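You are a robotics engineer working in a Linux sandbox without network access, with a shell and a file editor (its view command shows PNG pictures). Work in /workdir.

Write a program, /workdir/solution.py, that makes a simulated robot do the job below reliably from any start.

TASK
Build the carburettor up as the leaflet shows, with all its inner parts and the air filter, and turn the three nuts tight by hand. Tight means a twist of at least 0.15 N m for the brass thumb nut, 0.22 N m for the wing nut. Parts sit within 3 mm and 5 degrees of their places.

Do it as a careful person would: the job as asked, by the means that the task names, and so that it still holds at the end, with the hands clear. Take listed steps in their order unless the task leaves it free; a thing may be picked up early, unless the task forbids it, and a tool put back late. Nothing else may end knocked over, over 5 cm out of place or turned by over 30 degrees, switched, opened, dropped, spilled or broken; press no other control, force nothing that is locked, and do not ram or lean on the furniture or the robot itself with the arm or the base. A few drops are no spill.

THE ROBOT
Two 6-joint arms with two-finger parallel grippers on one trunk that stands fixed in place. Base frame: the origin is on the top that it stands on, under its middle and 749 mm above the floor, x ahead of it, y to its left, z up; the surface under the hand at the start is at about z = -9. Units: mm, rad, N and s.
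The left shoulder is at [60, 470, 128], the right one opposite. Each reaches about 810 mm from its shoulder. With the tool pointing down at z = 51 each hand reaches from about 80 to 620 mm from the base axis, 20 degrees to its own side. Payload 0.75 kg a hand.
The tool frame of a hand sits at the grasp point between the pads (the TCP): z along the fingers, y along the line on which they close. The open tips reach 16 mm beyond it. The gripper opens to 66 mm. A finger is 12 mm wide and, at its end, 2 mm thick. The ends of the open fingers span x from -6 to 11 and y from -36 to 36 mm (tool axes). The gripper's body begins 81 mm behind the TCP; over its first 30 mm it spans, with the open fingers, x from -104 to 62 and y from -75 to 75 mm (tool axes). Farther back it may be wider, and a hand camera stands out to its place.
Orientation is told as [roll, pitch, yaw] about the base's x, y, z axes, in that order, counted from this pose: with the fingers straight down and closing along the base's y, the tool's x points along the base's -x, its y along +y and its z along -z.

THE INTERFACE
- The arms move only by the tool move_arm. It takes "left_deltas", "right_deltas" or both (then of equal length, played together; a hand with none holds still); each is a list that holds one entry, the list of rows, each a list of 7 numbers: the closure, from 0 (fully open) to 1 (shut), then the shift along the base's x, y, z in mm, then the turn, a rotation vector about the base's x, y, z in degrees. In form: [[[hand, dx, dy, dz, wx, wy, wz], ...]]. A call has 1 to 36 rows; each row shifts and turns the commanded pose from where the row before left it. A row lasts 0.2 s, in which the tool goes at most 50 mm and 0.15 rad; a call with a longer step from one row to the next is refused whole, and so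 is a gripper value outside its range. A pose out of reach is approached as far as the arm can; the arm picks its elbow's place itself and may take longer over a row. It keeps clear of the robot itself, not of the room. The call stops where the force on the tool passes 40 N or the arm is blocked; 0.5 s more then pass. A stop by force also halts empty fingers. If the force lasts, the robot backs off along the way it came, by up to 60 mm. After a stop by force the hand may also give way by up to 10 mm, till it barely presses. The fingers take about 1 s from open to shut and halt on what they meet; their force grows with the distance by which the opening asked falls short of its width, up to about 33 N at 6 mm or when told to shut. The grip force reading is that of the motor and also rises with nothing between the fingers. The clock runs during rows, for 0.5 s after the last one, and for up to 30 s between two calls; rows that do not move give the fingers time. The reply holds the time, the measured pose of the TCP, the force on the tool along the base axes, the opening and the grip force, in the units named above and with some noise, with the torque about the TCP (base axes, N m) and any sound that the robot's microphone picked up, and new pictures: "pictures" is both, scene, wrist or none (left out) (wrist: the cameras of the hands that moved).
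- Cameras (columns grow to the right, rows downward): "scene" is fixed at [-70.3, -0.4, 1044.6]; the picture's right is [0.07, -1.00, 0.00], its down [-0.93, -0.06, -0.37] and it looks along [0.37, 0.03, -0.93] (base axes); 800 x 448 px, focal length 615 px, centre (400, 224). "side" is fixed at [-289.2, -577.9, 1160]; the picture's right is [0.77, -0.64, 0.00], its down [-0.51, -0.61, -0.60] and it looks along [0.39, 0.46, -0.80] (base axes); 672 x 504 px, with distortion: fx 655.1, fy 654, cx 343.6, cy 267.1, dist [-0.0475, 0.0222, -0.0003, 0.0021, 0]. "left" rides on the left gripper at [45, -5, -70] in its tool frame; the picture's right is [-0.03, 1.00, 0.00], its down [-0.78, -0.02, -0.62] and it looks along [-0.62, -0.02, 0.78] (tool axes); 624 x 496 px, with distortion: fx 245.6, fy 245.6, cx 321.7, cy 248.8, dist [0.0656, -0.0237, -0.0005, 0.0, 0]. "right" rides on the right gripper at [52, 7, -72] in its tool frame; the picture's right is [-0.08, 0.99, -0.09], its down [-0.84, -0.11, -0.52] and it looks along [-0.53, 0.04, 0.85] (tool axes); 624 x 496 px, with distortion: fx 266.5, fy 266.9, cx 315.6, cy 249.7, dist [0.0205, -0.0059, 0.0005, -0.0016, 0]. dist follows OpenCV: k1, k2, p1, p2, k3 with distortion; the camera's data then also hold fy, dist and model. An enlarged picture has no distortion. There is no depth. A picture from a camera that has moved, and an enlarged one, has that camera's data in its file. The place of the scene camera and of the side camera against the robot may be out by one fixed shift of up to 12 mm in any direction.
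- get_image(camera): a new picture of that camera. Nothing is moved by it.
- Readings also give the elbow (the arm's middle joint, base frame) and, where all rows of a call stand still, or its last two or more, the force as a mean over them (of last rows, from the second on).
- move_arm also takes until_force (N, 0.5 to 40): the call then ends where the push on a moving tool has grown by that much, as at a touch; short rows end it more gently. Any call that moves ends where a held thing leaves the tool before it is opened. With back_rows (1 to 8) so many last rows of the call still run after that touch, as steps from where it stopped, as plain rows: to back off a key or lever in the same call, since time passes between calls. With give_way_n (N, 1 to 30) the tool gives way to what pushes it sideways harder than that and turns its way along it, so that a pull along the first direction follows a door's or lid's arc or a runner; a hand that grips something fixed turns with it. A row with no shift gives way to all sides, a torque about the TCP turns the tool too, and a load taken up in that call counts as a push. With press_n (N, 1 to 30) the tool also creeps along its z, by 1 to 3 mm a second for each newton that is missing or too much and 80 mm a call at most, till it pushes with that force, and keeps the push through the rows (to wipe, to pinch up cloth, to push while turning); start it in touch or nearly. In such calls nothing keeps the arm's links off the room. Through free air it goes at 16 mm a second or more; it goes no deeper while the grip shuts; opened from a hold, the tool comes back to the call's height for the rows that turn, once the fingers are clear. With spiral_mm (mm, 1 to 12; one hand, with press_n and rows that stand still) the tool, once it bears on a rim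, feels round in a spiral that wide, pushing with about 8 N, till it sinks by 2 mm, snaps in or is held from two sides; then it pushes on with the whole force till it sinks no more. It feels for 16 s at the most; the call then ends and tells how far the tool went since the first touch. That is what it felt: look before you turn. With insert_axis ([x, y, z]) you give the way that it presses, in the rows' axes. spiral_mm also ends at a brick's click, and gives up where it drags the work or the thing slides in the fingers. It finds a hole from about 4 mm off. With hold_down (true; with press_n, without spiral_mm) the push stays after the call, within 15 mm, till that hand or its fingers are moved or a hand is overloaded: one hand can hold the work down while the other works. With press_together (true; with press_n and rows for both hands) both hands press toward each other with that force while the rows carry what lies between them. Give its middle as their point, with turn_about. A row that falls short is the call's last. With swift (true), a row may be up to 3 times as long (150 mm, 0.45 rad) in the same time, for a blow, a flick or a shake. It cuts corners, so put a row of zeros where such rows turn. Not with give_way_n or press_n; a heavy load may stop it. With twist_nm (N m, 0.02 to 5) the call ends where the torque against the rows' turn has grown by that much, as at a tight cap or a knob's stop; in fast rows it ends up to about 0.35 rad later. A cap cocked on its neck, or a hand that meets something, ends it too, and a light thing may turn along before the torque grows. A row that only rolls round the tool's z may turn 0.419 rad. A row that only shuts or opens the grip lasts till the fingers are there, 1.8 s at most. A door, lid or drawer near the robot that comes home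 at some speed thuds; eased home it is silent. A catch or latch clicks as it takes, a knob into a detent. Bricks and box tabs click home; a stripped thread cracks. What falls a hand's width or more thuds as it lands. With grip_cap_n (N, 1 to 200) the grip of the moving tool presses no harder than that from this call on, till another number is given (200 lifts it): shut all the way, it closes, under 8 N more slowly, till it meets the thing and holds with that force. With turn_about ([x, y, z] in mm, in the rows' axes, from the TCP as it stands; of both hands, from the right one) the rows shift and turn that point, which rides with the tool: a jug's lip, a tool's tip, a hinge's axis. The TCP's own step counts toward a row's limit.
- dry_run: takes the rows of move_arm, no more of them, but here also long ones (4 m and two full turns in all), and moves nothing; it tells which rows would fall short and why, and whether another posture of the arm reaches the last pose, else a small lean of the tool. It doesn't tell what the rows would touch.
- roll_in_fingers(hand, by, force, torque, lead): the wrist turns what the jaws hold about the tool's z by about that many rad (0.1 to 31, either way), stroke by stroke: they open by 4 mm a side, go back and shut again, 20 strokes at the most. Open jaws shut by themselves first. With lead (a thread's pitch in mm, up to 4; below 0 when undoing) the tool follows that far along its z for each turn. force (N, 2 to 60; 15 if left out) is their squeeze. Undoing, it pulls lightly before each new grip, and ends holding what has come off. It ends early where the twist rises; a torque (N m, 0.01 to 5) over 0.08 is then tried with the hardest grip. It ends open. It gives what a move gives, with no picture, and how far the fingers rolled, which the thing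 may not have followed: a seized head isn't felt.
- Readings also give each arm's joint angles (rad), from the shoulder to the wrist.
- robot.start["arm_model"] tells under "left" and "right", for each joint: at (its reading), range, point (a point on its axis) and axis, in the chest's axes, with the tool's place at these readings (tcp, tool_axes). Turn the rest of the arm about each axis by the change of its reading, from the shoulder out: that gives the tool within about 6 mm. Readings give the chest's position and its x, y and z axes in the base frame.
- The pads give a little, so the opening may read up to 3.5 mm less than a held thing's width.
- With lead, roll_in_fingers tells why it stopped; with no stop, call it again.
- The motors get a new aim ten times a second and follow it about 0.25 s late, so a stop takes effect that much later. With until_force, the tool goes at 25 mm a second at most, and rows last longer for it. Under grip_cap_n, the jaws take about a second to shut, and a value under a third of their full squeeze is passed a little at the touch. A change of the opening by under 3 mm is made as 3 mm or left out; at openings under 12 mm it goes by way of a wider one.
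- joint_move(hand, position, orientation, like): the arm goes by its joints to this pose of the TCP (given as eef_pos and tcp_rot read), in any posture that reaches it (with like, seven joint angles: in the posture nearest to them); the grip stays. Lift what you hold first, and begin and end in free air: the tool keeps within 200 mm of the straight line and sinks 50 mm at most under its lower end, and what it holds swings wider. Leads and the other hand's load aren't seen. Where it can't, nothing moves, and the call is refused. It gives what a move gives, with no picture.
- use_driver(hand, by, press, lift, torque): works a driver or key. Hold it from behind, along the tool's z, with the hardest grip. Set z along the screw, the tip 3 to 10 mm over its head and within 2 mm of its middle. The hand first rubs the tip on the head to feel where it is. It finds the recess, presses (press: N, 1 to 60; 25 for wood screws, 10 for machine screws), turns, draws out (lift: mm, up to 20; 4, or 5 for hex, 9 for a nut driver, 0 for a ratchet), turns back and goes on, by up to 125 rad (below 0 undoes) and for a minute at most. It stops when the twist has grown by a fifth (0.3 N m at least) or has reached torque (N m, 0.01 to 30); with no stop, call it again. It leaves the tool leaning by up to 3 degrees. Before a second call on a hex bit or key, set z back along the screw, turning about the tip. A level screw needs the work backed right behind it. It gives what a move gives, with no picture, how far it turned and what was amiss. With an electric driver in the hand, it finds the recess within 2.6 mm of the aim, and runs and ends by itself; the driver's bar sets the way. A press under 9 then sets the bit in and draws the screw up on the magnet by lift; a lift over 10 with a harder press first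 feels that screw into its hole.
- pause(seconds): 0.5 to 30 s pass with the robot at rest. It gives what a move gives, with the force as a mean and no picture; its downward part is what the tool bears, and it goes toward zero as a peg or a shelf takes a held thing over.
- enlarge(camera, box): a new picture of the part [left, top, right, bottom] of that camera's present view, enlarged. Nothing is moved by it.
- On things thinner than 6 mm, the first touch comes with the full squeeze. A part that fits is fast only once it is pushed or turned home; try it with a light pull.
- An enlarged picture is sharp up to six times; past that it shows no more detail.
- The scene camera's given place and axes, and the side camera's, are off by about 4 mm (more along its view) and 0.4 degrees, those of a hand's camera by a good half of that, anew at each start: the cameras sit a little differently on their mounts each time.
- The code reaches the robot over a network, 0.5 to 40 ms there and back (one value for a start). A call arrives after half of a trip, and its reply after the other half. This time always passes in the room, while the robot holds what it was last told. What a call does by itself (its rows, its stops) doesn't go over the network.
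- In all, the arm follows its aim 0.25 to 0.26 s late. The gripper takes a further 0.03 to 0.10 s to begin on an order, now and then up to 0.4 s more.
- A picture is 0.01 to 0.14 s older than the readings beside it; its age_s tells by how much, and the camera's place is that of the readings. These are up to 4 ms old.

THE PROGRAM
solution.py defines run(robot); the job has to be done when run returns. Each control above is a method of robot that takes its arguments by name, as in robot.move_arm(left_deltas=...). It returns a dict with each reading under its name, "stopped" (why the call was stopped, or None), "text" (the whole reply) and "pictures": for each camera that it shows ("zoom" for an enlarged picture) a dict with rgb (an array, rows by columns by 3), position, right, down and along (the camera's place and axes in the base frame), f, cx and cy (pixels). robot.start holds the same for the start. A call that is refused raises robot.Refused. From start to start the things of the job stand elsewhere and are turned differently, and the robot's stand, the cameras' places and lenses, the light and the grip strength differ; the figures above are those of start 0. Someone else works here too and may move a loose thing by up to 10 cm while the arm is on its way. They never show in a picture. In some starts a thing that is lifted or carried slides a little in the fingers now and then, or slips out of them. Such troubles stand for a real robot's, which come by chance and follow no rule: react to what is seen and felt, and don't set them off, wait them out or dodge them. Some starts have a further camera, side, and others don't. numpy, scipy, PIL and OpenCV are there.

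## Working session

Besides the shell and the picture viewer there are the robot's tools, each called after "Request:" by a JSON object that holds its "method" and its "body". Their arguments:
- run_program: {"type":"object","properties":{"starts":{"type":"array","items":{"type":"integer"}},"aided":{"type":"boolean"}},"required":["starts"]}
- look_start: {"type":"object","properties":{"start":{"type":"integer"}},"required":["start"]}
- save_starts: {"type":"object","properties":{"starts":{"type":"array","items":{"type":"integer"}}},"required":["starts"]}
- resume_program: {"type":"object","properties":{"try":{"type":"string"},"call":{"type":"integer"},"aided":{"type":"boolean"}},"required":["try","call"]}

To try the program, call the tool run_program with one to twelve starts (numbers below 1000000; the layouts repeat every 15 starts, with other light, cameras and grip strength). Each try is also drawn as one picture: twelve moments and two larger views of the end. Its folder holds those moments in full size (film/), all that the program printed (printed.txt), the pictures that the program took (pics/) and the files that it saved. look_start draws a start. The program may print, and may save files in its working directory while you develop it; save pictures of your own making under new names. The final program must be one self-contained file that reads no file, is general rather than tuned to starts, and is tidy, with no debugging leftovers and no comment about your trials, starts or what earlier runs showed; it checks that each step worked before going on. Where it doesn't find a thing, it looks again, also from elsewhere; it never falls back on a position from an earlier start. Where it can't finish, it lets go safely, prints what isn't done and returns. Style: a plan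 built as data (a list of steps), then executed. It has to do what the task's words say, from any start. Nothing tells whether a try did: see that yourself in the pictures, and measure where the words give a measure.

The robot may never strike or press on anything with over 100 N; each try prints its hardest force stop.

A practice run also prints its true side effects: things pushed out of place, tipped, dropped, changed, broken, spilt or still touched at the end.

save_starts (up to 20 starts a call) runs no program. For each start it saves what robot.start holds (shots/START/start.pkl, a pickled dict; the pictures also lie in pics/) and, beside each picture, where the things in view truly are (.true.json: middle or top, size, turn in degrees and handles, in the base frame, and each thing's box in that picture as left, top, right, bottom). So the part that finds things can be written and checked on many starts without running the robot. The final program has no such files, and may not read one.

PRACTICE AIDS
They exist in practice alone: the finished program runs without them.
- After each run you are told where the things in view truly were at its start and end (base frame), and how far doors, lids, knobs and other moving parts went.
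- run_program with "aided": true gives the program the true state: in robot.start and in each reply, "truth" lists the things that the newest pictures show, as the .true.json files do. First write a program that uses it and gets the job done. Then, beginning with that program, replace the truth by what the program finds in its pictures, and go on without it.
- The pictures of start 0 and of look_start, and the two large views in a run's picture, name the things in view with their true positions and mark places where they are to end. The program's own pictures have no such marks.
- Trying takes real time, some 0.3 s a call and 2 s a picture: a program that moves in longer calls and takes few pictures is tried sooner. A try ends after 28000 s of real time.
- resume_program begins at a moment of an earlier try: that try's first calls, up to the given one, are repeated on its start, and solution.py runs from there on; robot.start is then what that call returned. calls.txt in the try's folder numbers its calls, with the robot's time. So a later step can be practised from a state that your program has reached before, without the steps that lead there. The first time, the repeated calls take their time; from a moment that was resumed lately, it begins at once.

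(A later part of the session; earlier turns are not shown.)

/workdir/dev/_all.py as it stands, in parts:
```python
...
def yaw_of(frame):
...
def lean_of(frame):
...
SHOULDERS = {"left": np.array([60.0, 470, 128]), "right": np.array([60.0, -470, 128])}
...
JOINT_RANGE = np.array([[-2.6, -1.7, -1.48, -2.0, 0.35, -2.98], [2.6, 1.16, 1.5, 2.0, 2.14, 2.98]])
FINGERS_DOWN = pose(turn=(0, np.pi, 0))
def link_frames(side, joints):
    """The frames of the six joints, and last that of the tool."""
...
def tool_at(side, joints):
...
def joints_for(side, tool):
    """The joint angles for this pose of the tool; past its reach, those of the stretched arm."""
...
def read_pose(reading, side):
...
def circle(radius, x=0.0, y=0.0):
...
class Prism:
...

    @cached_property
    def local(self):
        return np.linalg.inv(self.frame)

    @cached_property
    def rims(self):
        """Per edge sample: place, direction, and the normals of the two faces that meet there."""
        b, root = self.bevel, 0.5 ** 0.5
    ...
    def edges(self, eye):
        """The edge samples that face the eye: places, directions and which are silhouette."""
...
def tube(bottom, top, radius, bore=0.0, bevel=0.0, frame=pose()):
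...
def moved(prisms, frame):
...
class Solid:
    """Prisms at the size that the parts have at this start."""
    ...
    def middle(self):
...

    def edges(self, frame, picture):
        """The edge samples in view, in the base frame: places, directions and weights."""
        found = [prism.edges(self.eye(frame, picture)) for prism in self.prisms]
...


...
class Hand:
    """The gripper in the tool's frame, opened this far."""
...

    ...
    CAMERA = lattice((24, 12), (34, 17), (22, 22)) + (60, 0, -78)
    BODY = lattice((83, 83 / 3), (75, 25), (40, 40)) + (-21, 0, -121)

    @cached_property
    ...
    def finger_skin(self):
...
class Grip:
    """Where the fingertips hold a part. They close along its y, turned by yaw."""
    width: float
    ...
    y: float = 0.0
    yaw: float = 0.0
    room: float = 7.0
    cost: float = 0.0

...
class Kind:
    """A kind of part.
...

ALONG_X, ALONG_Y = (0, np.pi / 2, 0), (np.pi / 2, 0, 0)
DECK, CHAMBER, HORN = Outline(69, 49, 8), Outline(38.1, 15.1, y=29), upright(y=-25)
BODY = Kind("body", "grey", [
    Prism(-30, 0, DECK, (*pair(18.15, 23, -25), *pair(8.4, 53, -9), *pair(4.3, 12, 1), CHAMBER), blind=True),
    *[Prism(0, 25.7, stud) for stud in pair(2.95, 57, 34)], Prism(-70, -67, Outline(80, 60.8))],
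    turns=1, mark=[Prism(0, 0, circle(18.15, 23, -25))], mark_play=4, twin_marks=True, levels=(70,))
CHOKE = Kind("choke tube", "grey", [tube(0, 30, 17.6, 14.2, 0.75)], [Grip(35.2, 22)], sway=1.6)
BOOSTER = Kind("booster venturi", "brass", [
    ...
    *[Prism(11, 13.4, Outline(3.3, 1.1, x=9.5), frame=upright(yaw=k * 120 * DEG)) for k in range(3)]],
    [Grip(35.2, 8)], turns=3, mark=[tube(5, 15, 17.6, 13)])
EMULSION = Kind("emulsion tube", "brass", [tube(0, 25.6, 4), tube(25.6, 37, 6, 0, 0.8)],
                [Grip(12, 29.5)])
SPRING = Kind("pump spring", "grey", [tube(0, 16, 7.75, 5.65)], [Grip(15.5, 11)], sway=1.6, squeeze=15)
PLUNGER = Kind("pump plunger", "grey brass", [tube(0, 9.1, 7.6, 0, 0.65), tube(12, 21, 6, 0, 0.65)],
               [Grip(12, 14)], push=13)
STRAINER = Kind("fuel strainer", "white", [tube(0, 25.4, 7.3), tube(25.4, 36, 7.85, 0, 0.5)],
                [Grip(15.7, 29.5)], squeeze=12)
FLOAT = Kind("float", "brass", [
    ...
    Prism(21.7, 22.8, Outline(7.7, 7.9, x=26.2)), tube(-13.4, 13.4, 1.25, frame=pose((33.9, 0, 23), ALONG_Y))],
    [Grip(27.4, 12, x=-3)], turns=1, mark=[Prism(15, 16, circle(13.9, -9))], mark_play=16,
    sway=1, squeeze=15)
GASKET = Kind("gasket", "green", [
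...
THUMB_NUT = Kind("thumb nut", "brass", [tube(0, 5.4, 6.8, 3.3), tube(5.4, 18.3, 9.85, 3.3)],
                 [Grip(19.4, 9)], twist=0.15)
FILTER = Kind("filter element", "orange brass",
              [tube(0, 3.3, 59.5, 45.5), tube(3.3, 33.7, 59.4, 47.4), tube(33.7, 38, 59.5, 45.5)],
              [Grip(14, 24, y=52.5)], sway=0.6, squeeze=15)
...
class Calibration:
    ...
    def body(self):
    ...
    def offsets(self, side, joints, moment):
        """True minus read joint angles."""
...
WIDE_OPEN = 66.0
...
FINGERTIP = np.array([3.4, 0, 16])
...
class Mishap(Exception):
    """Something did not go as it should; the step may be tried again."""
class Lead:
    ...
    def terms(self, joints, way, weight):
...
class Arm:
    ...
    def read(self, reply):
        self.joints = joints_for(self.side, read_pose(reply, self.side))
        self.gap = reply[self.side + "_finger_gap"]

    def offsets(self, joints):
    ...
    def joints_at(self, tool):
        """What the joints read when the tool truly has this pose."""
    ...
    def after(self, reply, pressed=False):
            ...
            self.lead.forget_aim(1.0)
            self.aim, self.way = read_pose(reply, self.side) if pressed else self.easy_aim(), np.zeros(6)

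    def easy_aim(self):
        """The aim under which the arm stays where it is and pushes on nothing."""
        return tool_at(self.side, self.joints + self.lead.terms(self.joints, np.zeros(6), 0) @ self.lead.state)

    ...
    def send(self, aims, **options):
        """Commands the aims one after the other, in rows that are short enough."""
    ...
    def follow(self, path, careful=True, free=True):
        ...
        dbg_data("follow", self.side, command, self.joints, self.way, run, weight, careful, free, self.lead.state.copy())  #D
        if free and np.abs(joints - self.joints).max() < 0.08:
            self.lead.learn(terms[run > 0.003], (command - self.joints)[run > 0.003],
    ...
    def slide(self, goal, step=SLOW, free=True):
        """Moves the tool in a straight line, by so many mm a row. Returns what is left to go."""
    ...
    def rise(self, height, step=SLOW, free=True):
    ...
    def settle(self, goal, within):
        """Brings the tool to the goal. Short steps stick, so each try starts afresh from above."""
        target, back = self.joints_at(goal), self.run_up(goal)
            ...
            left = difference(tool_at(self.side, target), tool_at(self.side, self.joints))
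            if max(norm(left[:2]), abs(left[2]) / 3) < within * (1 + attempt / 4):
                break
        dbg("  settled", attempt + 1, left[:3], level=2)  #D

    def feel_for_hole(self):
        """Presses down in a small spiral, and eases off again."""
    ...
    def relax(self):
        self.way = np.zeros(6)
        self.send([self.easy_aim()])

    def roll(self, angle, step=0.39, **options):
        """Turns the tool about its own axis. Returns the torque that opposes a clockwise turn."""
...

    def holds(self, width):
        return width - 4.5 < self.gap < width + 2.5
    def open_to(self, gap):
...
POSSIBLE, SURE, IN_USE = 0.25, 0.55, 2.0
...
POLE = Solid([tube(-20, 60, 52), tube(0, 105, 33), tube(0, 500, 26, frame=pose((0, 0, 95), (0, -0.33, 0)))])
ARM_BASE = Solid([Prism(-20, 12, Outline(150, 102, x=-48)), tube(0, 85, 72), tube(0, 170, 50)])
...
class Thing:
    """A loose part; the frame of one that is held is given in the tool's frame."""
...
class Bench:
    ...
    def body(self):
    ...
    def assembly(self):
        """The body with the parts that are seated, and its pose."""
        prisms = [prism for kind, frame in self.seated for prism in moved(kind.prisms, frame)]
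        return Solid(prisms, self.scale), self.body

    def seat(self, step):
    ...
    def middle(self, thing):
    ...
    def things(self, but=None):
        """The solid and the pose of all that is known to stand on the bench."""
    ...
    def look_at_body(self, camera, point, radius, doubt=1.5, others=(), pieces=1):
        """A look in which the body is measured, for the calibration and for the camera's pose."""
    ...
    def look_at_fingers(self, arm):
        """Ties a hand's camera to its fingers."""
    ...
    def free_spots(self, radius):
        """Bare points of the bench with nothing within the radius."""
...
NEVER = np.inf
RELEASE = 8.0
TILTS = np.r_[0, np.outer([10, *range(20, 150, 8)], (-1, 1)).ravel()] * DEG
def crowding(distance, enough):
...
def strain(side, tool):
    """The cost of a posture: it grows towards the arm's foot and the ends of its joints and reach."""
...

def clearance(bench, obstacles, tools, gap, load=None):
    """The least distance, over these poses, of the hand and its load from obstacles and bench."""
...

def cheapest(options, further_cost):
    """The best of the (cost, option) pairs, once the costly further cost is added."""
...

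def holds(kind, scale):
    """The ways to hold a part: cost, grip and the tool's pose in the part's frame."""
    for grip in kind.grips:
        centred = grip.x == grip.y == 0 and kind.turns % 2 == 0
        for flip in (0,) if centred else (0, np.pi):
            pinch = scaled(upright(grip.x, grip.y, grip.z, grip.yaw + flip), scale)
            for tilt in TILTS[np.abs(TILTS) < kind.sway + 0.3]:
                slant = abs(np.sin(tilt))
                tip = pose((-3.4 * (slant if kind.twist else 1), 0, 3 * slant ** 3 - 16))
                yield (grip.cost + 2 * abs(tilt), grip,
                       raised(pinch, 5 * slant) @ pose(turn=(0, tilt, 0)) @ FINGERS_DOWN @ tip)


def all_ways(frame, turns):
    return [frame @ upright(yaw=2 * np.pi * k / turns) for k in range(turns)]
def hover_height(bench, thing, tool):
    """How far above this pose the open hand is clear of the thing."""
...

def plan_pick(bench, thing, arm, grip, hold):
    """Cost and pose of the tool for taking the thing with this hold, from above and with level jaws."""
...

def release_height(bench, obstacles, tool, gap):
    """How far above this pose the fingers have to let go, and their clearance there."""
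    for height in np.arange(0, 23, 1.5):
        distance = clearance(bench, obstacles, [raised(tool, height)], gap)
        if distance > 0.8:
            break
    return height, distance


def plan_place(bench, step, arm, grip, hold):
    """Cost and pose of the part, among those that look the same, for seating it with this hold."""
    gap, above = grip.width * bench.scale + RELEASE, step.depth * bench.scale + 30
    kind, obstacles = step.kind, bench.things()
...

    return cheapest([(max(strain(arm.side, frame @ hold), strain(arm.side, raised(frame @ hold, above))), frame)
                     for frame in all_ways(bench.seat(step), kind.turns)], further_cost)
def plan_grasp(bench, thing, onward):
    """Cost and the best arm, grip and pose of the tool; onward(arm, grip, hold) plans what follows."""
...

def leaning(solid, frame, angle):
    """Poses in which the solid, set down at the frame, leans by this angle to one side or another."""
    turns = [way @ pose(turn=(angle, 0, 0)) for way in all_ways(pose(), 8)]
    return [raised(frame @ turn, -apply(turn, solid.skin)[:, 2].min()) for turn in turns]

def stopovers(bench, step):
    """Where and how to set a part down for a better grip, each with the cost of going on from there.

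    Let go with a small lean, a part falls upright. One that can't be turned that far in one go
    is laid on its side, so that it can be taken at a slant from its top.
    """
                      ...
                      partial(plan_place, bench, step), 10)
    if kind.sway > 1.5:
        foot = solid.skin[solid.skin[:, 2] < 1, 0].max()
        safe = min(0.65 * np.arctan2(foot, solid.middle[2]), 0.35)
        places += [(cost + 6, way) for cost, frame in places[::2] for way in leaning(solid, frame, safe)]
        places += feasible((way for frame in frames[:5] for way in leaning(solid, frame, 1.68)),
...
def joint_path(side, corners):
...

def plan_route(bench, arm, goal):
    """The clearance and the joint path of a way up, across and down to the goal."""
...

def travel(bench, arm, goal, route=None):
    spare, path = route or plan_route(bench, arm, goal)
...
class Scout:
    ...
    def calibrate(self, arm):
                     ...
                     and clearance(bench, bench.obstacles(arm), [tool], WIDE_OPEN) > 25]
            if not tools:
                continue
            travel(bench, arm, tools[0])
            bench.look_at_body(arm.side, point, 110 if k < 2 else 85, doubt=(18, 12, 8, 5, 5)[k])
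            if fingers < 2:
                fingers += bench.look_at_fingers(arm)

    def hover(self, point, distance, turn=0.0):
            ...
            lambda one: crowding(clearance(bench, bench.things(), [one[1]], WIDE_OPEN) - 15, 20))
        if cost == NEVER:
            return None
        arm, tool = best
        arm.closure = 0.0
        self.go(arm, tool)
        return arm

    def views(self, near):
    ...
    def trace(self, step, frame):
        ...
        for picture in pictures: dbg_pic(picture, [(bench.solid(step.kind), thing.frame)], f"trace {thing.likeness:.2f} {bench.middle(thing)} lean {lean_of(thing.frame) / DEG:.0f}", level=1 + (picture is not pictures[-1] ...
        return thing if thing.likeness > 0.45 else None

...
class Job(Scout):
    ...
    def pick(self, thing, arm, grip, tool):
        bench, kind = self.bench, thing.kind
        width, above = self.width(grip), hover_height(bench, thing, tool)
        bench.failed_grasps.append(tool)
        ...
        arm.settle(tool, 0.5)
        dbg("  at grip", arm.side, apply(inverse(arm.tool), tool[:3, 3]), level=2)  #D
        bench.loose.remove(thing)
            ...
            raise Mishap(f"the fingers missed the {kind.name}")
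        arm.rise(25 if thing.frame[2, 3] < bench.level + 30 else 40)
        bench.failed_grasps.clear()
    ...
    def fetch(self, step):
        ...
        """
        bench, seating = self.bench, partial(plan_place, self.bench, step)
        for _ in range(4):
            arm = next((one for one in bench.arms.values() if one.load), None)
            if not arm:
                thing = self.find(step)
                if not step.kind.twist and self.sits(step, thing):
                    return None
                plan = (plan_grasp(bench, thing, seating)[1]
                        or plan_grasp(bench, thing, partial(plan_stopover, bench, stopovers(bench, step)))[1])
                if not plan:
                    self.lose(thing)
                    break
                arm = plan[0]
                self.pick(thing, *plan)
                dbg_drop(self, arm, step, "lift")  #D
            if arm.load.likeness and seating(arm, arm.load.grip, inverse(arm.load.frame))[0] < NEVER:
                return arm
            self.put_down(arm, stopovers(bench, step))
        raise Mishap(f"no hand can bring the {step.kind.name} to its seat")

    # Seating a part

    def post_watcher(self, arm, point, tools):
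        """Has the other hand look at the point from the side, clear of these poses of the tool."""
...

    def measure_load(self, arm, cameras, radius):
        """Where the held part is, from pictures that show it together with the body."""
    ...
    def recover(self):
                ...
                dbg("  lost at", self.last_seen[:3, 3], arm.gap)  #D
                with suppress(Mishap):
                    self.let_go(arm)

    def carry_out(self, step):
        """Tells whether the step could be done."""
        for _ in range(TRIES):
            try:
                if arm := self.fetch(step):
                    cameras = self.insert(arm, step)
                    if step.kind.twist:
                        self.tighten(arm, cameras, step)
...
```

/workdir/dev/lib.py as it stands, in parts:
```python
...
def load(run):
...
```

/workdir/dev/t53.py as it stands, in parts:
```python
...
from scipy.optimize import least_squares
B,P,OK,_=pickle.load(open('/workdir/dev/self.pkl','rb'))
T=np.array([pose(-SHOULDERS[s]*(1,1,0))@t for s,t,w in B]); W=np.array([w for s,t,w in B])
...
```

View /workdir/v/a.png

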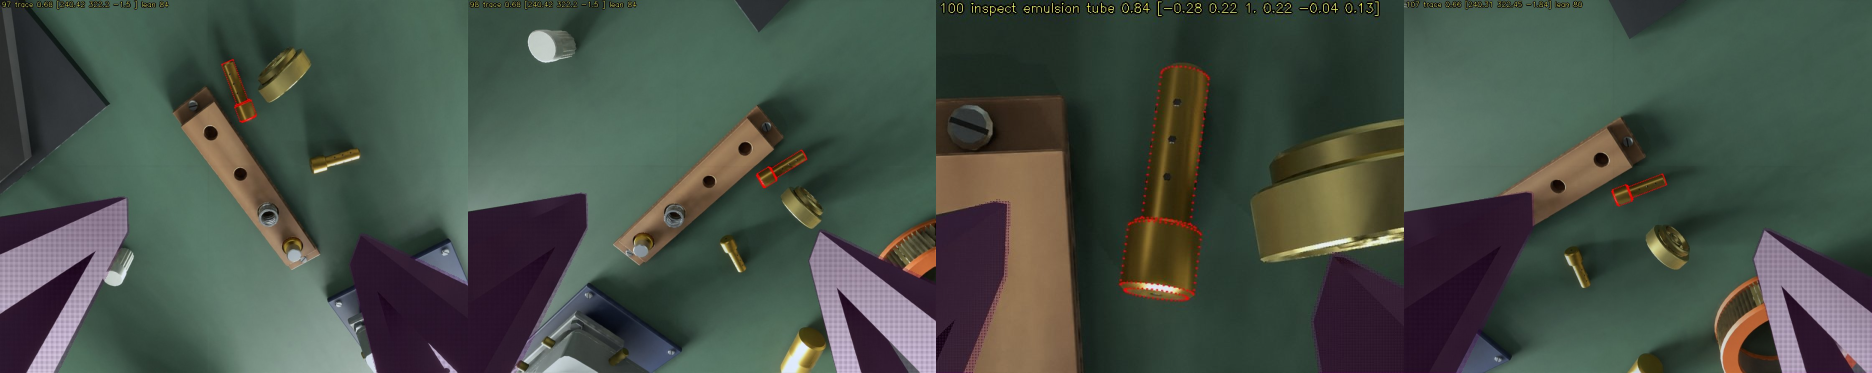

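```bash
cd /workdir && cp -r src src_bak3 && python - <<'E'
import sys; sys.path.insert(0,'/workdir/dev'); from ed import *
# hand model
sub('20',"""    BODY = lattice((83, 83 / 3), (75, 25), (40, 40)) + (-21, 0, -121)
""","""    BODY = np.r_[at_height(lattice((83, 83 / 7), (75, 12.5)), 60),
                 lattice((83, 83 / 3), (75, 25), (20, 20))] + (-21, 0, -141)
""")
between('20',"    @cached_property\n    def finger_skin(self):","    def edges(self, frame, picture):\n        ends = [(finger",'''    @cached_property
    def skin(self):
        rings = np.concatenate([self.fingers, (self.fingers + np.roll(self.fingers, 1, 2)) / 2], 2)
        fingers = [np.linspace(rings[:, k], rings[:, k + 1], count) for k, count in enumerate((10, 3, 3))]
        return np.unique(np.r_[np.concatenate(fingers).reshape(-1, 3), self.CAMERA, self.BODY], axis=0)

''')
# grips
sub('25','''    """Where the fingertips hold a part. They close along its y, turned by yaw."""''','''    """Where the fingertips hold a part. They close along its y, turned by roll and by yaw."""''')
sub('25',"    yaw: float = 0.0\n    room","    yaw: float = 0.0\n    roll: float = 0.0\n    room")
sub('25','''ALONG_X, ALONG_Y =''','''def end_on(length):
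    """A grip on the two ends of a part that lies on its side."""
    return Grip(length, length / 2, y=2.5, roll=np.pi / 2, room=5, cost=20)


ALONG_X, ALONG_Y =''')
sub('25','''CHOKE = Kind("choke tube", "grey", [tube(0, 30, 17.6, 14.2, 0.75)], [Grip(35.2, 22)], sway=1.6)''','''CHOKE = Kind("choke tube", "grey", [tube(0, 30, 17.6, 14.2, 0.75)], [Grip(35.2, 22), end_on(30)], sway=1.6)''')
sub('25',"[Grip(35.2, 8)]","[Grip(35.2, 8), end_on(15)]")
sub('25',"[Grip(12, 29.5)]","[Grip(12, 29.5), end_on(37)]")
sub('25',"[Grip(12, 14)]","[Grip(12, 14), end_on(21)]")
sub('25',"[Grip(15.7, 29.5)]","[Grip(15.7, 29.5), end_on(36)]")
sub('25',"[Grip(19.4, 9)]","[Grip(19.4, 9), end_on(18.3)]")
sub('25','''[tube(0, 16, 7.75, 5.65)], [Grip(15.5, 11)], sway=1.6, squeeze=15)''','''[tube(0, 16, 7.75, 5.65)], [Grip(15.5, 11), end_on(16)],
              sway=1.6, squeeze=15)''')
sub('25','''    [Grip(27.4, 12, x=-3)], turns=1, mark=[Prism(15, 16, circle(13.9, -9))], mark_play=16,
    sway=1, squeeze=15)''','''    [Grip(27.4, 12, x=-3), *[Grip(28.6, 13, x=-3, y=2 * way, roll=0.7 * way, room=4, cost=20) for way in (-1, 1)]],
    turns=1, mark=[Prism(15, 16, circle(13.9, -9))], mark_play=16, sway=1.7, squeeze=15)''')
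# clearance
between('70',"def clearance(","def cheapest(",'''def clearances(bench, obstacles, tools, gap, load=None):
    """For each of these poses, the distance of the hand and its load from obstacles and bench."""
    points = Hand(gap).skin
    margins = np.clip(-0.12 * points[:, 2], 0, 8)
    if load:
        skin = apply(load.frame, bench.solid(load.kind).skin)
        points, margins = np.r_[points, skin], np.r_[margins, np.zeros(len(skin))]
    points, margins = np.concatenate([apply(tool, points) for tool in tools]), np.tile(margins, len(tools))
    least = 3 * (points[:, 2] - margins - bench.level + 3)
    for solid, frame in obstacles if least.min() > -20 else ():
        least = np.minimum(least, solid.distance(frame, points) - margins)
    return least.reshape(len(tools), -1).min(1)


def clearance(*scene):
    return clearances(*scene).min()


''')
between('70',"def holds(","def all_ways(",'''def holds(kind, scale):
    """The ways to hold a part: cost, grip and the tool's pose in the part's frame."""
    for grip in kind.grips:
        centred = grip.x == grip.y == 0 and kind.turns % 2 == 0
        pinch = scaled(upright(grip.x, grip.y, grip.z, grip.yaw), scale) @ pose(turn=(grip.roll, 0, 0))
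        for way in all_ways(pinch, 1 if centred else 2):
            for tilt in TILTS[np.abs(TILTS) < (0.4 if grip.roll else kind.sway + 0.3)]:
                slant = abs(np.sin(tilt))
                past = pose((-0.22 * grip.width * slant ** 2 * np.sin(tilt), 0, 5 * slant), (0, tilt, 0))
                tip = pose((-3.4 * (slant if kind.twist else 1), 0, -16))
                yield grip.cost + 2 * abs(tilt), grip, way @ past @ FINGERS_DOWN @ tip


''')
between('70',"def plan_pick(","def release_height(",'''def above(arm, tool, height):
    """The pose so far above this one; close to the arm's foot it lies a little farther out."""
    outward = (apply(tool, FINGERTIP) - SHOULDERS[arm.side]) * (1, 1, 0)
    return pose(unit(outward) * np.clip(140 - norm(outward), 0, height / 2)) @ raised(tool, height)


def opening(bench, thing, grip, tools):
    """The clearance and the gap with which the fingers get past the things around this one."""
    gaps = grip.width * bench.scale + np.array([2 * grip.room, 7, 4])
    for gap in gaps:
        distance = clearance(bench, bench.things(but=thing), [raised(tool, 2) for tool in tools], gap)
        if not -8 < distance < 1:
            break
    return distance if gap == gaps[0] else min(distance, 1), gap


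def plan_pick(bench, thing, arm, grip, hold):
    """Cost and pose of the tool for taking the thing with this hold, from above and with level jaws."""
    tools = [frame @ hold for frame in all_ways(thing.frame, thing.kind.turns)]
    ways = [[above(arm, tool, share * hover_height(bench, thing, tool)) for share in (0, 0.4, 1)]
            for tool in tools if tool[2, 2] < -0.55 and abs(tool[2, 1]) < 0.5 + 0.3 * abs(np.sin(2 * grip.roll))]

    def further_cost(way):
        unlike = [norm(difference(way[0], tool) / (30, 30, 30, 0.3, 0.3, 0.6)) for tool in bench.failed_grasps]
        cost = crowding(opening(bench, thing, grip, way)[0], 14) + 8 * abs(way[0][2, 1])
        if cost < NEVER and thing in bench.loose and clearance(bench, bench.fixtures, way, WIDE_OPEN) < 60:
            cost += 2 * crowding(arm.leeway(way[::-1]), 14)
        return cost + 7 * np.exp(-np.square(unlike)).sum()

    cost, way = cheapest([(max(strain(arm.side, way[0]), strain(arm.side, raised(way[-1], 30))), way)
                          for way in ways], further_cost)
    return cost, way and way[0]


''')
sub('70',"gap, above = grip.width","gap, hover = grip.width")
sub('70',"raised(frame @ hold, above))), frame)","raised(frame @ hold, hover))), frame)")
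sub('70',"    turns = [way @ pose(turn=(angle, 0, 0)) for way in all_ways(pose(), 8)]","    turns = [way @ pose(turn=(angle * sign, 0, 0)) for way in all_ways(pose(), 8) for sign in signs]")
sub('70',"def leaning(solid, frame, angle):","def leaning(solid, frame, angle, signs=(1,)):")
sub('70',"        places += [(cost + 6, way) for cost, frame in places[::2] for way in leaning(solid, frame, safe)]","""        signs = (1, -1) if kind.turns == 1 else (1,)
        places += [(cost + 6, way) for cost, frame in places[::2] for way in leaning(solid, frame, safe, signs)]""")
between('70',"def plan_route(","def travel(",'''def arches(bench, side, first, last):
    """The corners of plain ways between two postures: up, across and down."""
    far = norm((tool_at(side, first) - tool_at(side, last))[:2, 3]) > 40
    for inward in 0, 100, 200, -100:
        for height in (0, 100, 130, 160, 200, 250, 300, 360)[int(far):]:
            up, over = ([lifted(side, one, bench.level + height, shift) for one in (first, last)]
                        for shift in (0, inward))
            if all(one is not None for one in up + over):
                yield np.array([up[0], *over, up[1]] if inward else up)
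    yield np.linspace(first, last, 4)[1:3]


def plan_route(bench, arm, goal):
    """A joint path to the goal, and the clearance that it has to spare: a plain way or one bent at random."""
    side, obstacles = arm.side, bench.obstacles(arm)
    first, last = arm.joints + arm.offsets(arm.joints), joints_for(side, goal)
    at_ends = np.minimum(clearances(bench, obstacles, [arm.tool, goal], arm.gap, arm.load), 12) - 3

    def rate(corners):
        path = joint_path(side, [first, *corners, last])
        frames = np.array([link_frames(side, joints) for joints in path])
        tools, places = frames[:, -1], frames[:, :, :3, 3]
        away = norm((places[:, -1:] - np.array([arm.tool, goal])[:, :3, 3]) * (1, 1, 0.15), axis=2)
        needed = np.minimum((at_ends + 0.35 * away).min(1), 22)
        spare = np.min(clearances(bench, obstacles, tools, arm.gap, arm.load) - needed)
        links = np.linspace(places[:, 1:5], places[:, 2:6], 8).reshape(-1, 3)
        for solid, frame in bench.leaflet:
            spare = min(spare, solid.distance(frame, links).min() - 35)
        return spare, path, corners

    best, chance = (-NEVER, None, None), np.random.default_rng(0)
    for corners in arches(bench, side, first, last):
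        best = max(best, rate(corners), key=itemgetter(0))
        if best[0] >= 0:
            break
    for _ in range(300):
        corners = best[2] + chance.normal(0, chance.choice([0.05, 0.15, 0.4]), best[2].shape) * (1, 1, 1, 1, 1, 3)
        if best[0] < 0 and all(strain(side, tool_at(side, joints)) < NEVER for joints in corners):
            best = max(best, rate(np.clip(corners, *JOINT_RANGE)), key=itemgetter(0))
    return best[:2]


''')
sub('50','''    def feel_for_hole(self):''','''    def leeway(self, tools):
        """By how much the robot would let the tool go on towards the arm's foot after these poses."""
        inward = unit((SHOULDERS[self.side] - tools[-1][:3, 3]) * (1, 1, 0))
        path = [self.joints_at(tool) for tool in tools + [pose(inward * 2 * k) @ tools[-1] for k in range(1, 9)]]
        path = list(np.linspace(self.joints, path[0], 5)[1:-1]) + path
        aims = [self.aim] + [self.easy_aim(joints) for joints in path]
        rows = [[self.closure, *(difference(b, a) / np.repeat([1, DEG], 3)).tolist()] for a, b in zip(aims, aims[1:])]
        try:
            text = self.robot.dry_run(**{self.side + "_deltas": [rows]})["text"]
        except self.robot.Refused:
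            return 0
        short = [int(row) for row in re.findall(r"\\d+", text.partition("fall short:")[2].partition("(")[0])]
        return 2 * (min((row for row in short if row > 3), default=len(rows) + 1) - len(tools) - 4)

    def feel_for_hole(self):''')
sub('50','''    def easy_aim(self):
        """The aim under which the arm stays where it is and pushes on nothing."""
        return tool_at(self.side, self.joints + self.lead.terms(self.joints, np.zeros(6), 0) @ self.lead.state)''','''    def easy_aim(self, joints):
        """The aim under which the arm rests in this posture and pushes on nothing."""
        return tool_at(self.side, joints + self.lead.terms(joints, np.zeros(6), 0) @ self.lead.state)''')
sub('50',"            self.aim, self.way = read_pose(reply, self.side) if pressed else self.easy_aim(), np.zeros(6)","            self.aim = read_pose(reply, self.side) if pressed else self.easy_aim(self.joints)\n            self.way = np.zeros(6)")
sub('50',"self.send([self.easy_aim()])","self.send([self.easy_aim(self.joints)])")
sub('50','''        """Brings the tool to the goal. Short steps stick, so each try starts afresh from above."""''','''        """Brings the tool to the goal. Short steps stick, so each try starts afresh from above."""''')
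sub('50','''            if max(norm(left[:2]), abs(left[2]) / 3) < within * (1 + attempt / 4):
                break
''','''            if left[2] < -5.5 and self.lift > 22:
                self.rise(25, free=False)
                raise Mishap(f"something is in the way of the {self.side} hand")
            if max(norm(left[:2]), abs(left[2]) / 3) < within * (1 + attempt / 4) or self.lift > 22:
                break
''')
sub('50','''        self.gap = reply[self.side + "_finger_gap"]''','''        self.gap, self.lift = reply[self.side + "_finger_gap"], reply[self.side + "_force"][2]''')
sub('50',"        if free and np.abs(joints - self.joints).max() < 0.08:","        if free and self.lift < 22 and np.abs(joints - self.joints).max() < 0.08:")
between('80',"        width, above = self.width(grip)","        dbg(\"  at grip\"",'''        width, hover = self.width(grip), hover_height(bench, thing, tool)
        bench.failed_grasps.append(tool)
        arm.closure = max(0.0, 1 - (width + 30) / WIDE_OPEN)
        self.go(arm, above(arm, tool, hover + 25), tool)
        for radius, height in (12, hover - 8), (3, 0):
            before = thing.frame
            if not self.inspect(arm, thing, radius):
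                self.lose(thing, fallen=thing.likeness == IN_USE)
                raise Mishap(f"the {kind.name} is not where it was")
            tool = nudged(before, correction(kind, thing.frame, before)) @ inverse(before) @ tool
            if height and clearance(bench, bench.things(), [above(arm, tool, height)], arm.gap) > 3:
                arm.settle(above(arm, tool, height), 1.5)
        arm.open_to(opening(bench, thing, grip, [tool, above(arm, tool, hover / 2)])[1])
        arm.settle(tool, 0.5)
''')
sub('80',"        arm.rise(25 if thing.frame[2, 3] < bench.level + 30 else 40)","        arm.slide(above(arm, arm.tool, 25 if thing.frame[2, 3] < bench.level + 30 else 40))")
between('80',"        if cost == NEVER:\n            self.park(watcher)","    def measure_load(",'''        with suppress(Mishap):
            if cost < NEVER:
                if norm(difference(tool, watcher.tool)) > 1:
                    watcher.closure = 0.0
                    travel(bench, watcher, tool)
                return [arm.side, watcher.side]
        self.park(watcher)
        return [arm.side] + bench.fixed

''')
sub('75','''        if cost == NEVER:
            return None
        arm, tool = best
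        arm.closure = 0.0
        self.go(arm, tool)
        return arm
''','''        with suppress(Mishap):
            if cost < NEVER:
                arm, tool = best
                arm.closure = 0.0
                self.go(arm, tool)
                return arm
        return None
''')
sub('75',"return thing if thing.likeness > 0.45 else None","return thing if thing.likeness > 0.52 else None")
sub('75','''            if not tools:
                continue
            travel(bench, arm, tools[0])
            bench.look_at_body(arm.side, point, 110 if k < 2 else 85, doubt=(18, 12, 8, 5, 5)[k])
            if fingers < 2:
                fingers += bench.look_at_fingers(arm)
''','''            with suppress(Mishap):
                for tool in tools[:1]:
                    travel(bench, arm, tool)
                    bench.look_at_body(arm.side, point, 110 if k < 2 else 85, doubt=(18, 12, 8, 5, 5)[k])
                    if fingers < 2:
                        fingers += bench.look_at_fingers(arm)
''')
E
head -20 src/10_geometry.py; python - <<'E'
import re,glob,numpy as np
F=[]
for f in glob.glob('/workdir/runs/02[235]*/log.txt'):
    L=open(f).read().splitlines()
    for i,l in enumerate(L):
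        if 'settled' in l:
            r=[x for x in L[i-4:i] if 'reply' in x]
            if r: F.append(float(re.search(r'F \[[^,]*,[^,]*, ([^\]]*)\]',r[-1])[1]))
print(len(F),np.percentile(F,[1,50,90,99,99.7,100]))
E
```

```text
"""Builds up the carburettor from its leaflet with the two arms.

Every part is a small edge model. The fixed cameras find the parts, the hand cameras measure
them, and pictures of the carburettor's body tell where each hand truly is. PLAN, at the end of
this file, lists the steps; run() executes them and checks each one before it goes on.
"""
from contextlib import suppress
from dataclasses import dataclass, field, replace
from functools import cached_property, partial
from itertools import islice
from operator import attrgetter, itemgetter

import cv2
import numpy as np
from scipy.linalg import block_diag
from scipy.spatial.transform import Rotation

# ---------------------------------------------------------------------------------------------
# Poses: 4 x 4 matrices, in mm and rad
# ---------------------------------------------------------------------------------------------
943 [-1.558   3.1     4.      5.4    13.9526 28.2   ]
```

```bash
cd /workdir && python - <<'E'
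import sys; sys.path.insert(0,'/workdir/dev'); from ed import *
sub('10',"from contextlib import suppress","import re\nfrom contextlib import suppress")
s=open('src/50_arm.py').read().replace("self.lift > 22","self.touches").replace("self.lift < 22","not self.touches").replace('self.gap, self.lift = reply[self.side + "_finger_gap"], reply[self.side + "_force"][2]','self.gap, self.touches = reply[self.side + "_finger_gap"], reply[self.side + "_force"][2] > 16')
open('src/50_arm.py','w').write(s)
E
cat > dev/sim.py <<'E'
from lib import *
import lib
NOTES=[]
def dbg(*a,level=1):
    t=' '.join(f'{x:.1f}' if isinstance(x,float) else str(x) for x in a)
    if a[0]=='  travel' and a[4]<-1 or a[0]=='  watcher' and a[1]==NEVER or a[0]=='  put down at' or a[0]=='  plan' and a[2]>14: NOTES.append(' '.join(t.split())[:60])
lib.dbg=dbg; lib.dbg_drop=lambda *a:None
def follow(s,path,careful=True,free=True): s.joints=np.array(path[-1]); s.rows=getattr(s,'rows',0)+len(path)
Arm.follow=follow; Arm.send=lambda *a,**k:None; Arm.relax=lambda s:None
Arm.settle=lambda s,g,w: follow(s,[s.joints_at(g)])
Arm.open_to=lambda s,g:setattr(s,'gap',min(g,66)); Arm.shut=lambda s,q:setattr(s,'gap',s.load.grip.width-1); Arm.holds=lambda s,w:True
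Arm.leeway=lambda s,tools: min(norm((apply(t,FINGERTIP)-SHOULDERS[s.side])[:2]) for t in tools)-114
_travel=lib.travel
def travel(b,arm,goal,route=None):
    _travel(b,arm,goal,route)
    if not arm.load: arm.gap=66*(1-arm.closure)
lib.travel=travel
def lower(s,arm,c,step):
    tool=raised(arm.tool,-s.height(step,arm.tool@arm.load.frame)); h=release_height(s.bench,[s.bench.assembly],tool,s.width(arm.load.grip)+RELEASE)[0]
    arm.settle(raised(tool,h),0); t=lean_of(tool@FINGERS_DOWN)/DEG
    if t>22: NOTES.append(f'tilt {t:.0f} h {h}')
    return True
Job.lower=Job.start_nut=lower; Job.tighten=lambda *a:None; Job.inspect=lambda *a:True; Job.still_holds=lambda *a:True
Job.check_seat=lambda s,a,c,step:s.sits(step,Thing(step.kind,s.bench.seat(step)))
Job.confirm=lambda s,t:bool(s.hover(s.bench.middle(t),160+s.bench.solid(t.kind).radius) or s.hover(s.bench.middle(t),270))
def nos(*a): raise Mishap('search')
Job.search=nos; Job.trace=lambda *a:None; lib.TRIES=2
def fresh(run,k=0,name='state'):
    b=state(run,k,name); b.fixtures=[(POLE,pose())]+[(ARM_BASE,upright(*p[:2])) for p in SHOULDERS.values()]
    for a in b.arms.values(): a.touches=False; a.halt=None
    return b
def shuffle(b,seed):
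    rng=np.random.default_rng(seed); cal=b.calibration; body=b.body; fr=[t.frame for t in b.loose]; lf=b.leaflet
    while True:
        goal=upright(rng.uniform(170,330),rng.uniform(-80,170),body[2,3],rng.uniform(-128,-65)*DEG); M=goal@inverse(upright(*body[:3,3],yaw_of(body)))
        for t,f in zip(b.loose,fr): t.frame=M@f
        if all(min(s.distance(f,apply(t.frame,b.solid(t.kind).skin)).min() for s,f in b.fixtures)>5 and min(norm((b.middle(t)-p)[:2]) for p in SHOULDERS.values())<570 for t in b.loose): break
    b.leaflet=[(s,M@f) for s,f in lf]; b.__class__=type('B',(Bench,),dict(body=M@body))
    b.bare_spots=at_height(lattice((180,15),(300,15))+(280,0),b.level); b.bare_spots=b.free_spots(25)
def play(b,tag):
    job=Job.__new__(Job); job.bench=b; job.robot=None; job.last_seen=None; job.has_fallen=False; t0=time.time(); out=[]
    for k,step in enumerate(PLAN):
        NOTES.clear(); lib.print=lambda t:NOTES.append(t)
        ok=job.carry_out(step)
        if not ok: NOTES.append('FAILED'); job.last_seen=None; job.check_seat(0,0,step); [setattr(a,'load',None) for a in b.arms.values()]
        if NOTES: out.append(f'{k}: '+'; '.join(NOTES))
    print(tag,b.body[:2,3].round(),round(yaw_of(b.body)/DEG),f'{time.time()-t0:.0f}s',sum(a.rows for a in b.arms.values()),' | '.join(out)[:600],flush=True)
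RUNS={0:'022_start0',1:'022_start1',2:'023_start107',3:'022_start3',4:'023_start109',5:'023_start110',6:'023_start111',7:'022_start22',8:'025_start8',10:'025_start10',12:'025_start12',14:'025_start14'}
if __name__=='__main__':
    for a in sys.argv[1:]:
        if a[0]=='r': n=int(a[1:]); b=fresh([RUNS[k] for k in (0,3,6,7,8,12)][n%6]); shuffle(b,n)
        else: b=fresh(RUNS[int(a)])
        play(b,a)
E
(timeout 550 python dev/sim.py 14 1 2 3 4 5 > /tmp/a.txt 2>&1 &  timeout 550 python dev/sim.py 0 6 7 8 10 12 > /tmp/b.txt 2>&1; wait); cat /tmp/a.txt /tmp/b.txt
```

```text
Traceback (most recent call last):
  File "/workdir/dev/sim.py", line 53, in <module>
    play(b,a)
    ~~~~^^^^^
  File "/workdir/dev/sim.py", line 44, in play
    ok=job.carry_out(step)
  File "/workdir/dev/_all.py", line 2257, in carry_out
    if arm := self.fetch(step):
              ~~~~~~~~~~^^^^^^
  File "/workdir/dev/_all.py", line 1994, in fetch
    if not step.kind.twist and self.sits(step, thing):
                               ~~~~~~~~~^^^^^^^^^^^^^
  File "/workdir/dev/_all.py", line 2142, in sits
    bench, seat = self.bench, self.bench.seat(step)
                              ~~~~~~~~~~~~~~~^^^^^^
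  File "/workdir/dev/_all.py", line 1226, in seat
    return self.body @ scaled(dict(self.seated)[step.on] @ step.seat, self.scale)
                              ~~~~~~~~~~~~~~~~~^^^^^^^^^
KeyError: Kind(name='body', colours='grey', prisms=[Prism(bottom=-30, top=0, outline=Outline(half_x=69, half_y=49, corner=8, x=0.0, y=0.0), holes=(Outline(half_x=18.15, half_y=18.15, corner=18.15, x=-23, y=-25), Outline(half_x=18.15, half_y=18.15, corner=18.15, x=23, y=-25), Outline(half_x=8.4, half_y=8.4, corner=8.4, x=-53, y=-9), Outline(half_x=8.4, half_y=8.4, corner=8.4, x=53, y=-9), Outline(half_x=4.3, half_y=4.3, corner=4.3, x=-12, y=1), Outline(half_x=4.3, half_y=4.3, corner=4.3, x=12, y=1), Outline(half_x=38.1, half_y=15.1, corner=0.0, x=0.0, y=29)), bevel=0.0, blind=True, frame=array([[1., 0., 0., 0.],
       [0., 1., 0., 0.],
       [0., 0., 1., 0.],
       [0., 0., 0., 1.]])), Prism(bottom=0, top=25.7, outline=Outline(half_x=2.95, half_y=2.95, corner=2.95, x=-57, y=34), holes=(), bevel=0.0, blind=False, frame=array([[1., 0., 0., 0.],
       [0., 1., 0., 0.],
       [0., 0., 1., 0.],
       [0., 0., 0., 1.]])), Prism(bottom=0, top=25.7, outline=Outline(half_x=2.95, half_y=2.95, corner=2.95, x=57, y=34), holes=(), bevel=0.0, blind=False, frame=array([[1., 0., 0., 0.],
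       [0., 1., 0., 0.],
       [0., 0., 1., 0.],
       [0., 0., 0., 1.]])), Prism(bottom=-70, top=-67, outline=Outline(half_x=80, half_y=60.8, corner=0.0, x=0.0, y=0.0), holes=(), bevel=0.0, blind=False, frame=array([[1., 0., 0., 0.],
       [0., 1., 0., 0.],
       [0., 0., 1., 0.],
       [0., 0., 0., 1.]]))], grips=(), turns=1, mark=[Prism(bottom=0, top=0, outline=Outline(half_x=18.15, half_y=18.15, corner=18.15, x=23, y=-25), holes=(), bevel=0.0, blind=False, frame=array([[1., 0., 0., 0.],
       [0., 1., 0., 0.],
       [0., 0., 1., 0.],
       [0., 0., 0., 1.]]))], mark_play=4, twin_marks=True, levels=(70,), sway=3.141592653589793, squeeze=200.0, push=0.0, twist=0.0, weight=0.03)
```

```bash
cd /workdir && cat > dev/t56.py <<'E'
from sim import *
for r in RUNS.values():
    b=fresh(r); print(r,[(k.name,k is BODY) for k,f in b.seated],[t.kind is FILTER for t in b.loose][:1],len(b.loose))
E
python dev/t56.py 2>&1 | cut -c1-200 | tail
```

```text
023_start107 [('body', True)] [True] 18
022_start3 [] [True] 18
023_start109 [('body', True)] [True] 18
023_start110 [('body', True)] [True] 18
023_start111 [('body', True)] [True] 18
022_start22 [] [True] 18
025_start8 [('body', True)] [True] 18
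025_start10 [('body', True)] [True] 18
025_start12 [('body', True)] [True] 18
025_start14 [('body', True)] [True] 18
```

```bash
cd /workdir && sed -i 's/    for a in b.arms.values(): a.touches=False; a.halt=None/    for a in b.arms.values(): a.touches=False; a.halt=None\n    b.seated=b.seated or [(BODY,pose())]/' dev/sim.py && wc -c /tmp/a.txt /tmp/b.txt; timeout -s INT 100 python -X faulthandler dev/sim.py 14 2>&1 | cut -c1-700 | tail -32
```

```text
   0 /tmp/a.txt
2600 /tmp/b.txt
2600 total
    cost, way = cheapest([(max(strain(arm.side, way[0]), strain(arm.side, raised(way[-1], 30))), way)
                ~~~~~~~~^^^^^^^^^^^^^^^^^^^^^^^^^^^^^^^^^^^^^^^^^^^^^^^^^^^^^^^^^^^^^^^^^^^^^^^^^^^^^
                          for way in ways], further_cost)
                          ^^^^^^^^^^^^^^^^^^^^^^^^^^^^^^^
  File "/workdir/dev/_all.py", line 1488, in cheapest
    best = min(best, (cost + further_cost(option), option), key=itemgetter(0))
                             ~~~~~~~~~~~~^^^^^^^^
  File "/workdir/dev/_all.py", line 1538, in further_cost
    cost = crowding(opening(bench, thing, grip, way)[0], 14) + 8 * abs(way[0][2, 1])
                    ~~~~~~~^^^^^^^^^^^^^^^^^^^^^^^^^
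  File "/workdir/dev/_all.py", line 1524, in opening
    distance = clearance(bench, bench.things(but=thing), [raised(tool, 2) for tool in tools], gap)
  File "/workdir/dev/_all.py", line 1479, in clearance
    return clearances(*scene).min()
           ~~~~~~~~~~^^^^^^^^
  File "/workdir/dev/_all.py", line 1466, in clearances
    points = Hand(gap).skin
             ^^^^^^^^^^^^^^
    val = self.func(instance)
  File "/workdir/dev/_all.py", line 372, in skin
    return np.unique(np.r_[np.concatenate(fingers).reshape(-1, 3), self.CAMERA, self.BODY], axis=0)
           ~~~~~~~~~^^^^^^^^^^^^^^^^^^^^^^^^^^^^^^^^^^^^^^^^^^^^^^^^^^^^^^^^^^^^^^^^^^^^^^^^^^^^^^^
    output = _unique1d(consolidated, return_index,
                       return_inverse, return_counts,
                       equal_nan=equal_nan, inverse_shape=inverse_shape,
                       axis=axis, sorted=sorted)
    ar.sort()
    ~~~~~~~^^
KeyboardInterrupt
```

```bash
cd /workdir && python - <<'E'
import sys; sys.path.insert(0,'/workdir/dev'); from ed import *
sub('10',"from scipy.spatial.transform","from scipy.spatial.distance import cdist\nfrom scipy.spatial.transform")
sub('20',"""        fingers = [np.linspace(rings[:, k], rings[:, k + 1], count) for k, count in enumerate((10, 3, 3))]
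        return np.unique(np.r_[np.concatenate(fingers).reshape(-1, 3), self.CAMERA, self.BODY], axis=0)""",
"""        fingers = [np.linspace(rings[:, k], rings[:, k + 1], count)[k > 0:] for k, count in enumerate((10, 3, 3))]
        return np.r_[np.concatenate(fingers).reshape(-1, 3), self.CAMERA, self.BODY]""")
between('70',"    least = 3 * (points[:, 2]","    return least.reshape",'''    least = 3 * (points[:, 2] - margins - bench.level + 3)
    apart = cdist([apply(frame, solid.middle) for solid, frame in obstacles], points)
    for (solid, frame), distances in zip(obstacles, apart) if least.min() > -20 else ():
        distances -= solid.radius
        near = distances < 30
        if near.any():
            distances[near] = solid.distance(frame, points[near])
        least = np.minimum(least, distances - margins)
''')
between('70',"def release_height(","def plan_place(",'''def release_height(bench, obstacles, tool, gap):
    """How far above this pose the fingers have to let go, and their clearance there."""
    for heights in np.split(np.arange(0, 23, 1.5), [1, 6]):
        distances = clearances(bench, obstacles, [raised(tool, height) for height in heights], gap)
        for height, distance in zip(heights, distances):
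            if distance > 0.8:
                return height, distance
    return height, distance


''')
sub('60','''        prisms = [prism for kind, frame in self.seated for prism in moved(kind.prisms, frame)]
        return Solid(prisms, self.scale), self.body''','''        stage = len(self.seated), self.scale
        if stage not in self.solids:
            prisms = [prism for kind, frame in self.seated for prism in moved(kind.prisms, frame)]
            self.solids[stage] = Solid(prisms, self.scale)
        return self.solids[stage], self.body''')
sub('70',"def stopovers(bench, step):","def stopovers(bench, step, toppled):")
sub('70',"""    Let go with a small lean, a part falls upright. One that can't be turned that far in one go
    is laid on its side, so that it can be taken at a slant from its top.""","""    Let go with a small lean, a part falls upright. A toppled one that can't be turned that far
    in one go is laid on its side, so that it can be taken at a slant from its top.""")
sub('70',"    if kind.sway > 1.5:\n","    if toppled and kind.sway > 1.5:\n")
between('80',"        bench, seating = self.bench, partial","    # Seating a part",'''        bench, seating = self.bench, partial(plan_place, self.bench, step)
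        for _ in range(4):
            arm, places = next((one for one in bench.arms.values() if one.load), None), None
            if not arm:
                thing = self.find(step)
                if not step.kind.twist and self.sits(step, thing):
                    return None
                plan = plan_grasp(bench, thing, seating)[1]
                if not plan:
                    places = stopovers(bench, step, toppled=lean_of(thing.frame) > 0.3)
                    plan = plan_grasp(bench, thing, partial(plan_stopover, bench, places))[1]
                if not plan:
                    self.lose(thing)
                    break
                arm = plan[0]
                self.pick(thing, *plan)
                dbg_drop(self, arm, step, "lift")  #D
            if arm.load.likeness and seating(arm, arm.load.grip, inverse(arm.load.frame))[0] < NEVER:
                return arm
            self.put_down(arm, places or stopovers(bench, step, toppled=arm.load.frame[2, 2] > -0.85))
        raise Mishap(f"no hand can bring the {step.kind.name} to its seat")

''')
E
timeout 200 python dev/t56.py 2>&1 | head -1; (timeout 400 python dev/sim.py 14 1 2 3 4 5 > /tmp/a.txt 2>&1 &  timeout 400 python dev/sim.py 0 6 7 8 10 12 > /tmp/b.txt 2>&1; wait); cat /tmp/a.txt /tmp/b.txt | cut -c1-700
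```

```text
choke tube 4.4 3 1.0s | choke tube 4.5 3 1.3s | booster venturi 0.2 1 0.0s | booster venturi 0.2 1 0.0s | emulsion tube 0.7 1 0.4s | emulsion tube 0.7 1 0.5s | pump spring 10.3 1 2.7s | pump plunger 0.7 1 0.2s | fuel strainer 5.1 36 0.4s | float 9.8 0 0.1s | gasket 13.4 10 0.4s | top cover 2.6 44 0.1s | thumb nut inf None 0.4s | thumb nut inf None 0.4s | filter element 0.0 1 0.0s | filter lid 0.1 1 0.1s | wing nut 0.8 1 0.0s | Tue Jan  5 04:04:05 2027    /tmp/p
14 [156. 163.] -128 41s 1955 8: tilt 36 h 0.0 | 11: tilt 44 h 0.0 | 12: plan thumb nut inf; put down at [240.04 41.06 24.19] lean 0.0 hand 20.0 | 13: plan thumb nut inf; put down at [265. -0. 23.84] lean 0.0 hand 0.0
1 [200. 115.] -103 30s 1369 8: tilt 36 h 0.0 | 11: tilt 28 h 0.0 | 13: plan thumb nut inf; put down at [307.99 -3.7 19.65] lean 0.0 hand 20.0
2 [225. 100.] -100 34s 1337 13: plan thumb nut inf; put down at [354.07 13.04 20.95] lean 0.0 hand 10.0 | 15: tilt 28 h 0.0
3 [284.  17.] -84 41s 1534 13: plan thumb nut inf; put down at [101.29 88.25 26.68] lean 0.0 hand 10.0
4 [274.  69.] -94 38s 1395 13: plan thumb nut inf; put down at [ 99.7 145.8 27.49] lean 0.0 hand 20.0 | 15: tilt 28 h 0.0
5 [278.  45.] -98 34s 1431 8: tilt 28 h 0.0 | 13: plan thumb nut inf; put down at [145. -45. 25.41] lean 0.0 hand 0.0
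0 [280.  57.] -96 34s 1389 13: plan thumb nut inf; put down at [145. -45. 16.8] lean 0.0 hand 0.0
6 [283.  56.] -94 43s 1442 13: plan thumb nut inf; put down at [145. -45. 17.93] lean 0.0 hand 0.0 | 16: plan wing nut inf; put down at [ 89.67 180.74 11.49] lean 0.0 hand 36.0
7 [313.  76.] -97 31s 1373 10: tilt 28 h 18.0 | 12: plan thumb nut inf; put down at [145. 0. 21.11] lean 0.0 hand 0.0 | 13: plan thumb nut inf; put down at [145. -0. 21.11] lean 0.0 hand 0.0 | 15: tilt 28 h 0.0
8 [265.  60.] -89 43s 1425 13: plan thumb nut inf; put down at [145. -45. 20.11] lean 0.0 hand 0.0 | 16: plan wing nut inf; put down at [414.91 99.52 17.41] lean 0.0 hand 36.0
10 [258.  92.] -86 59s 1637 11: tilt 28 h 0.0 | 12: plan thumb nut inf; put down at [145. -45. 18.24] lean 0.0 hand 0.0 | 13: plan thumb nut inf; put down at [144.59 -47.14 18.97] lean 0.0 hand 10.0 | 15: tilt 28 h 0.0 | 16: plan wing nut inf; put down at [414.26 100.33 11.59] lean 0.0 hand 36.0
12 [263.  33.] -97 37s 1292 13: plan thumb nut inf; put down at [143.71 -46.75 21.92] lean 0.0 hand 10.0
```

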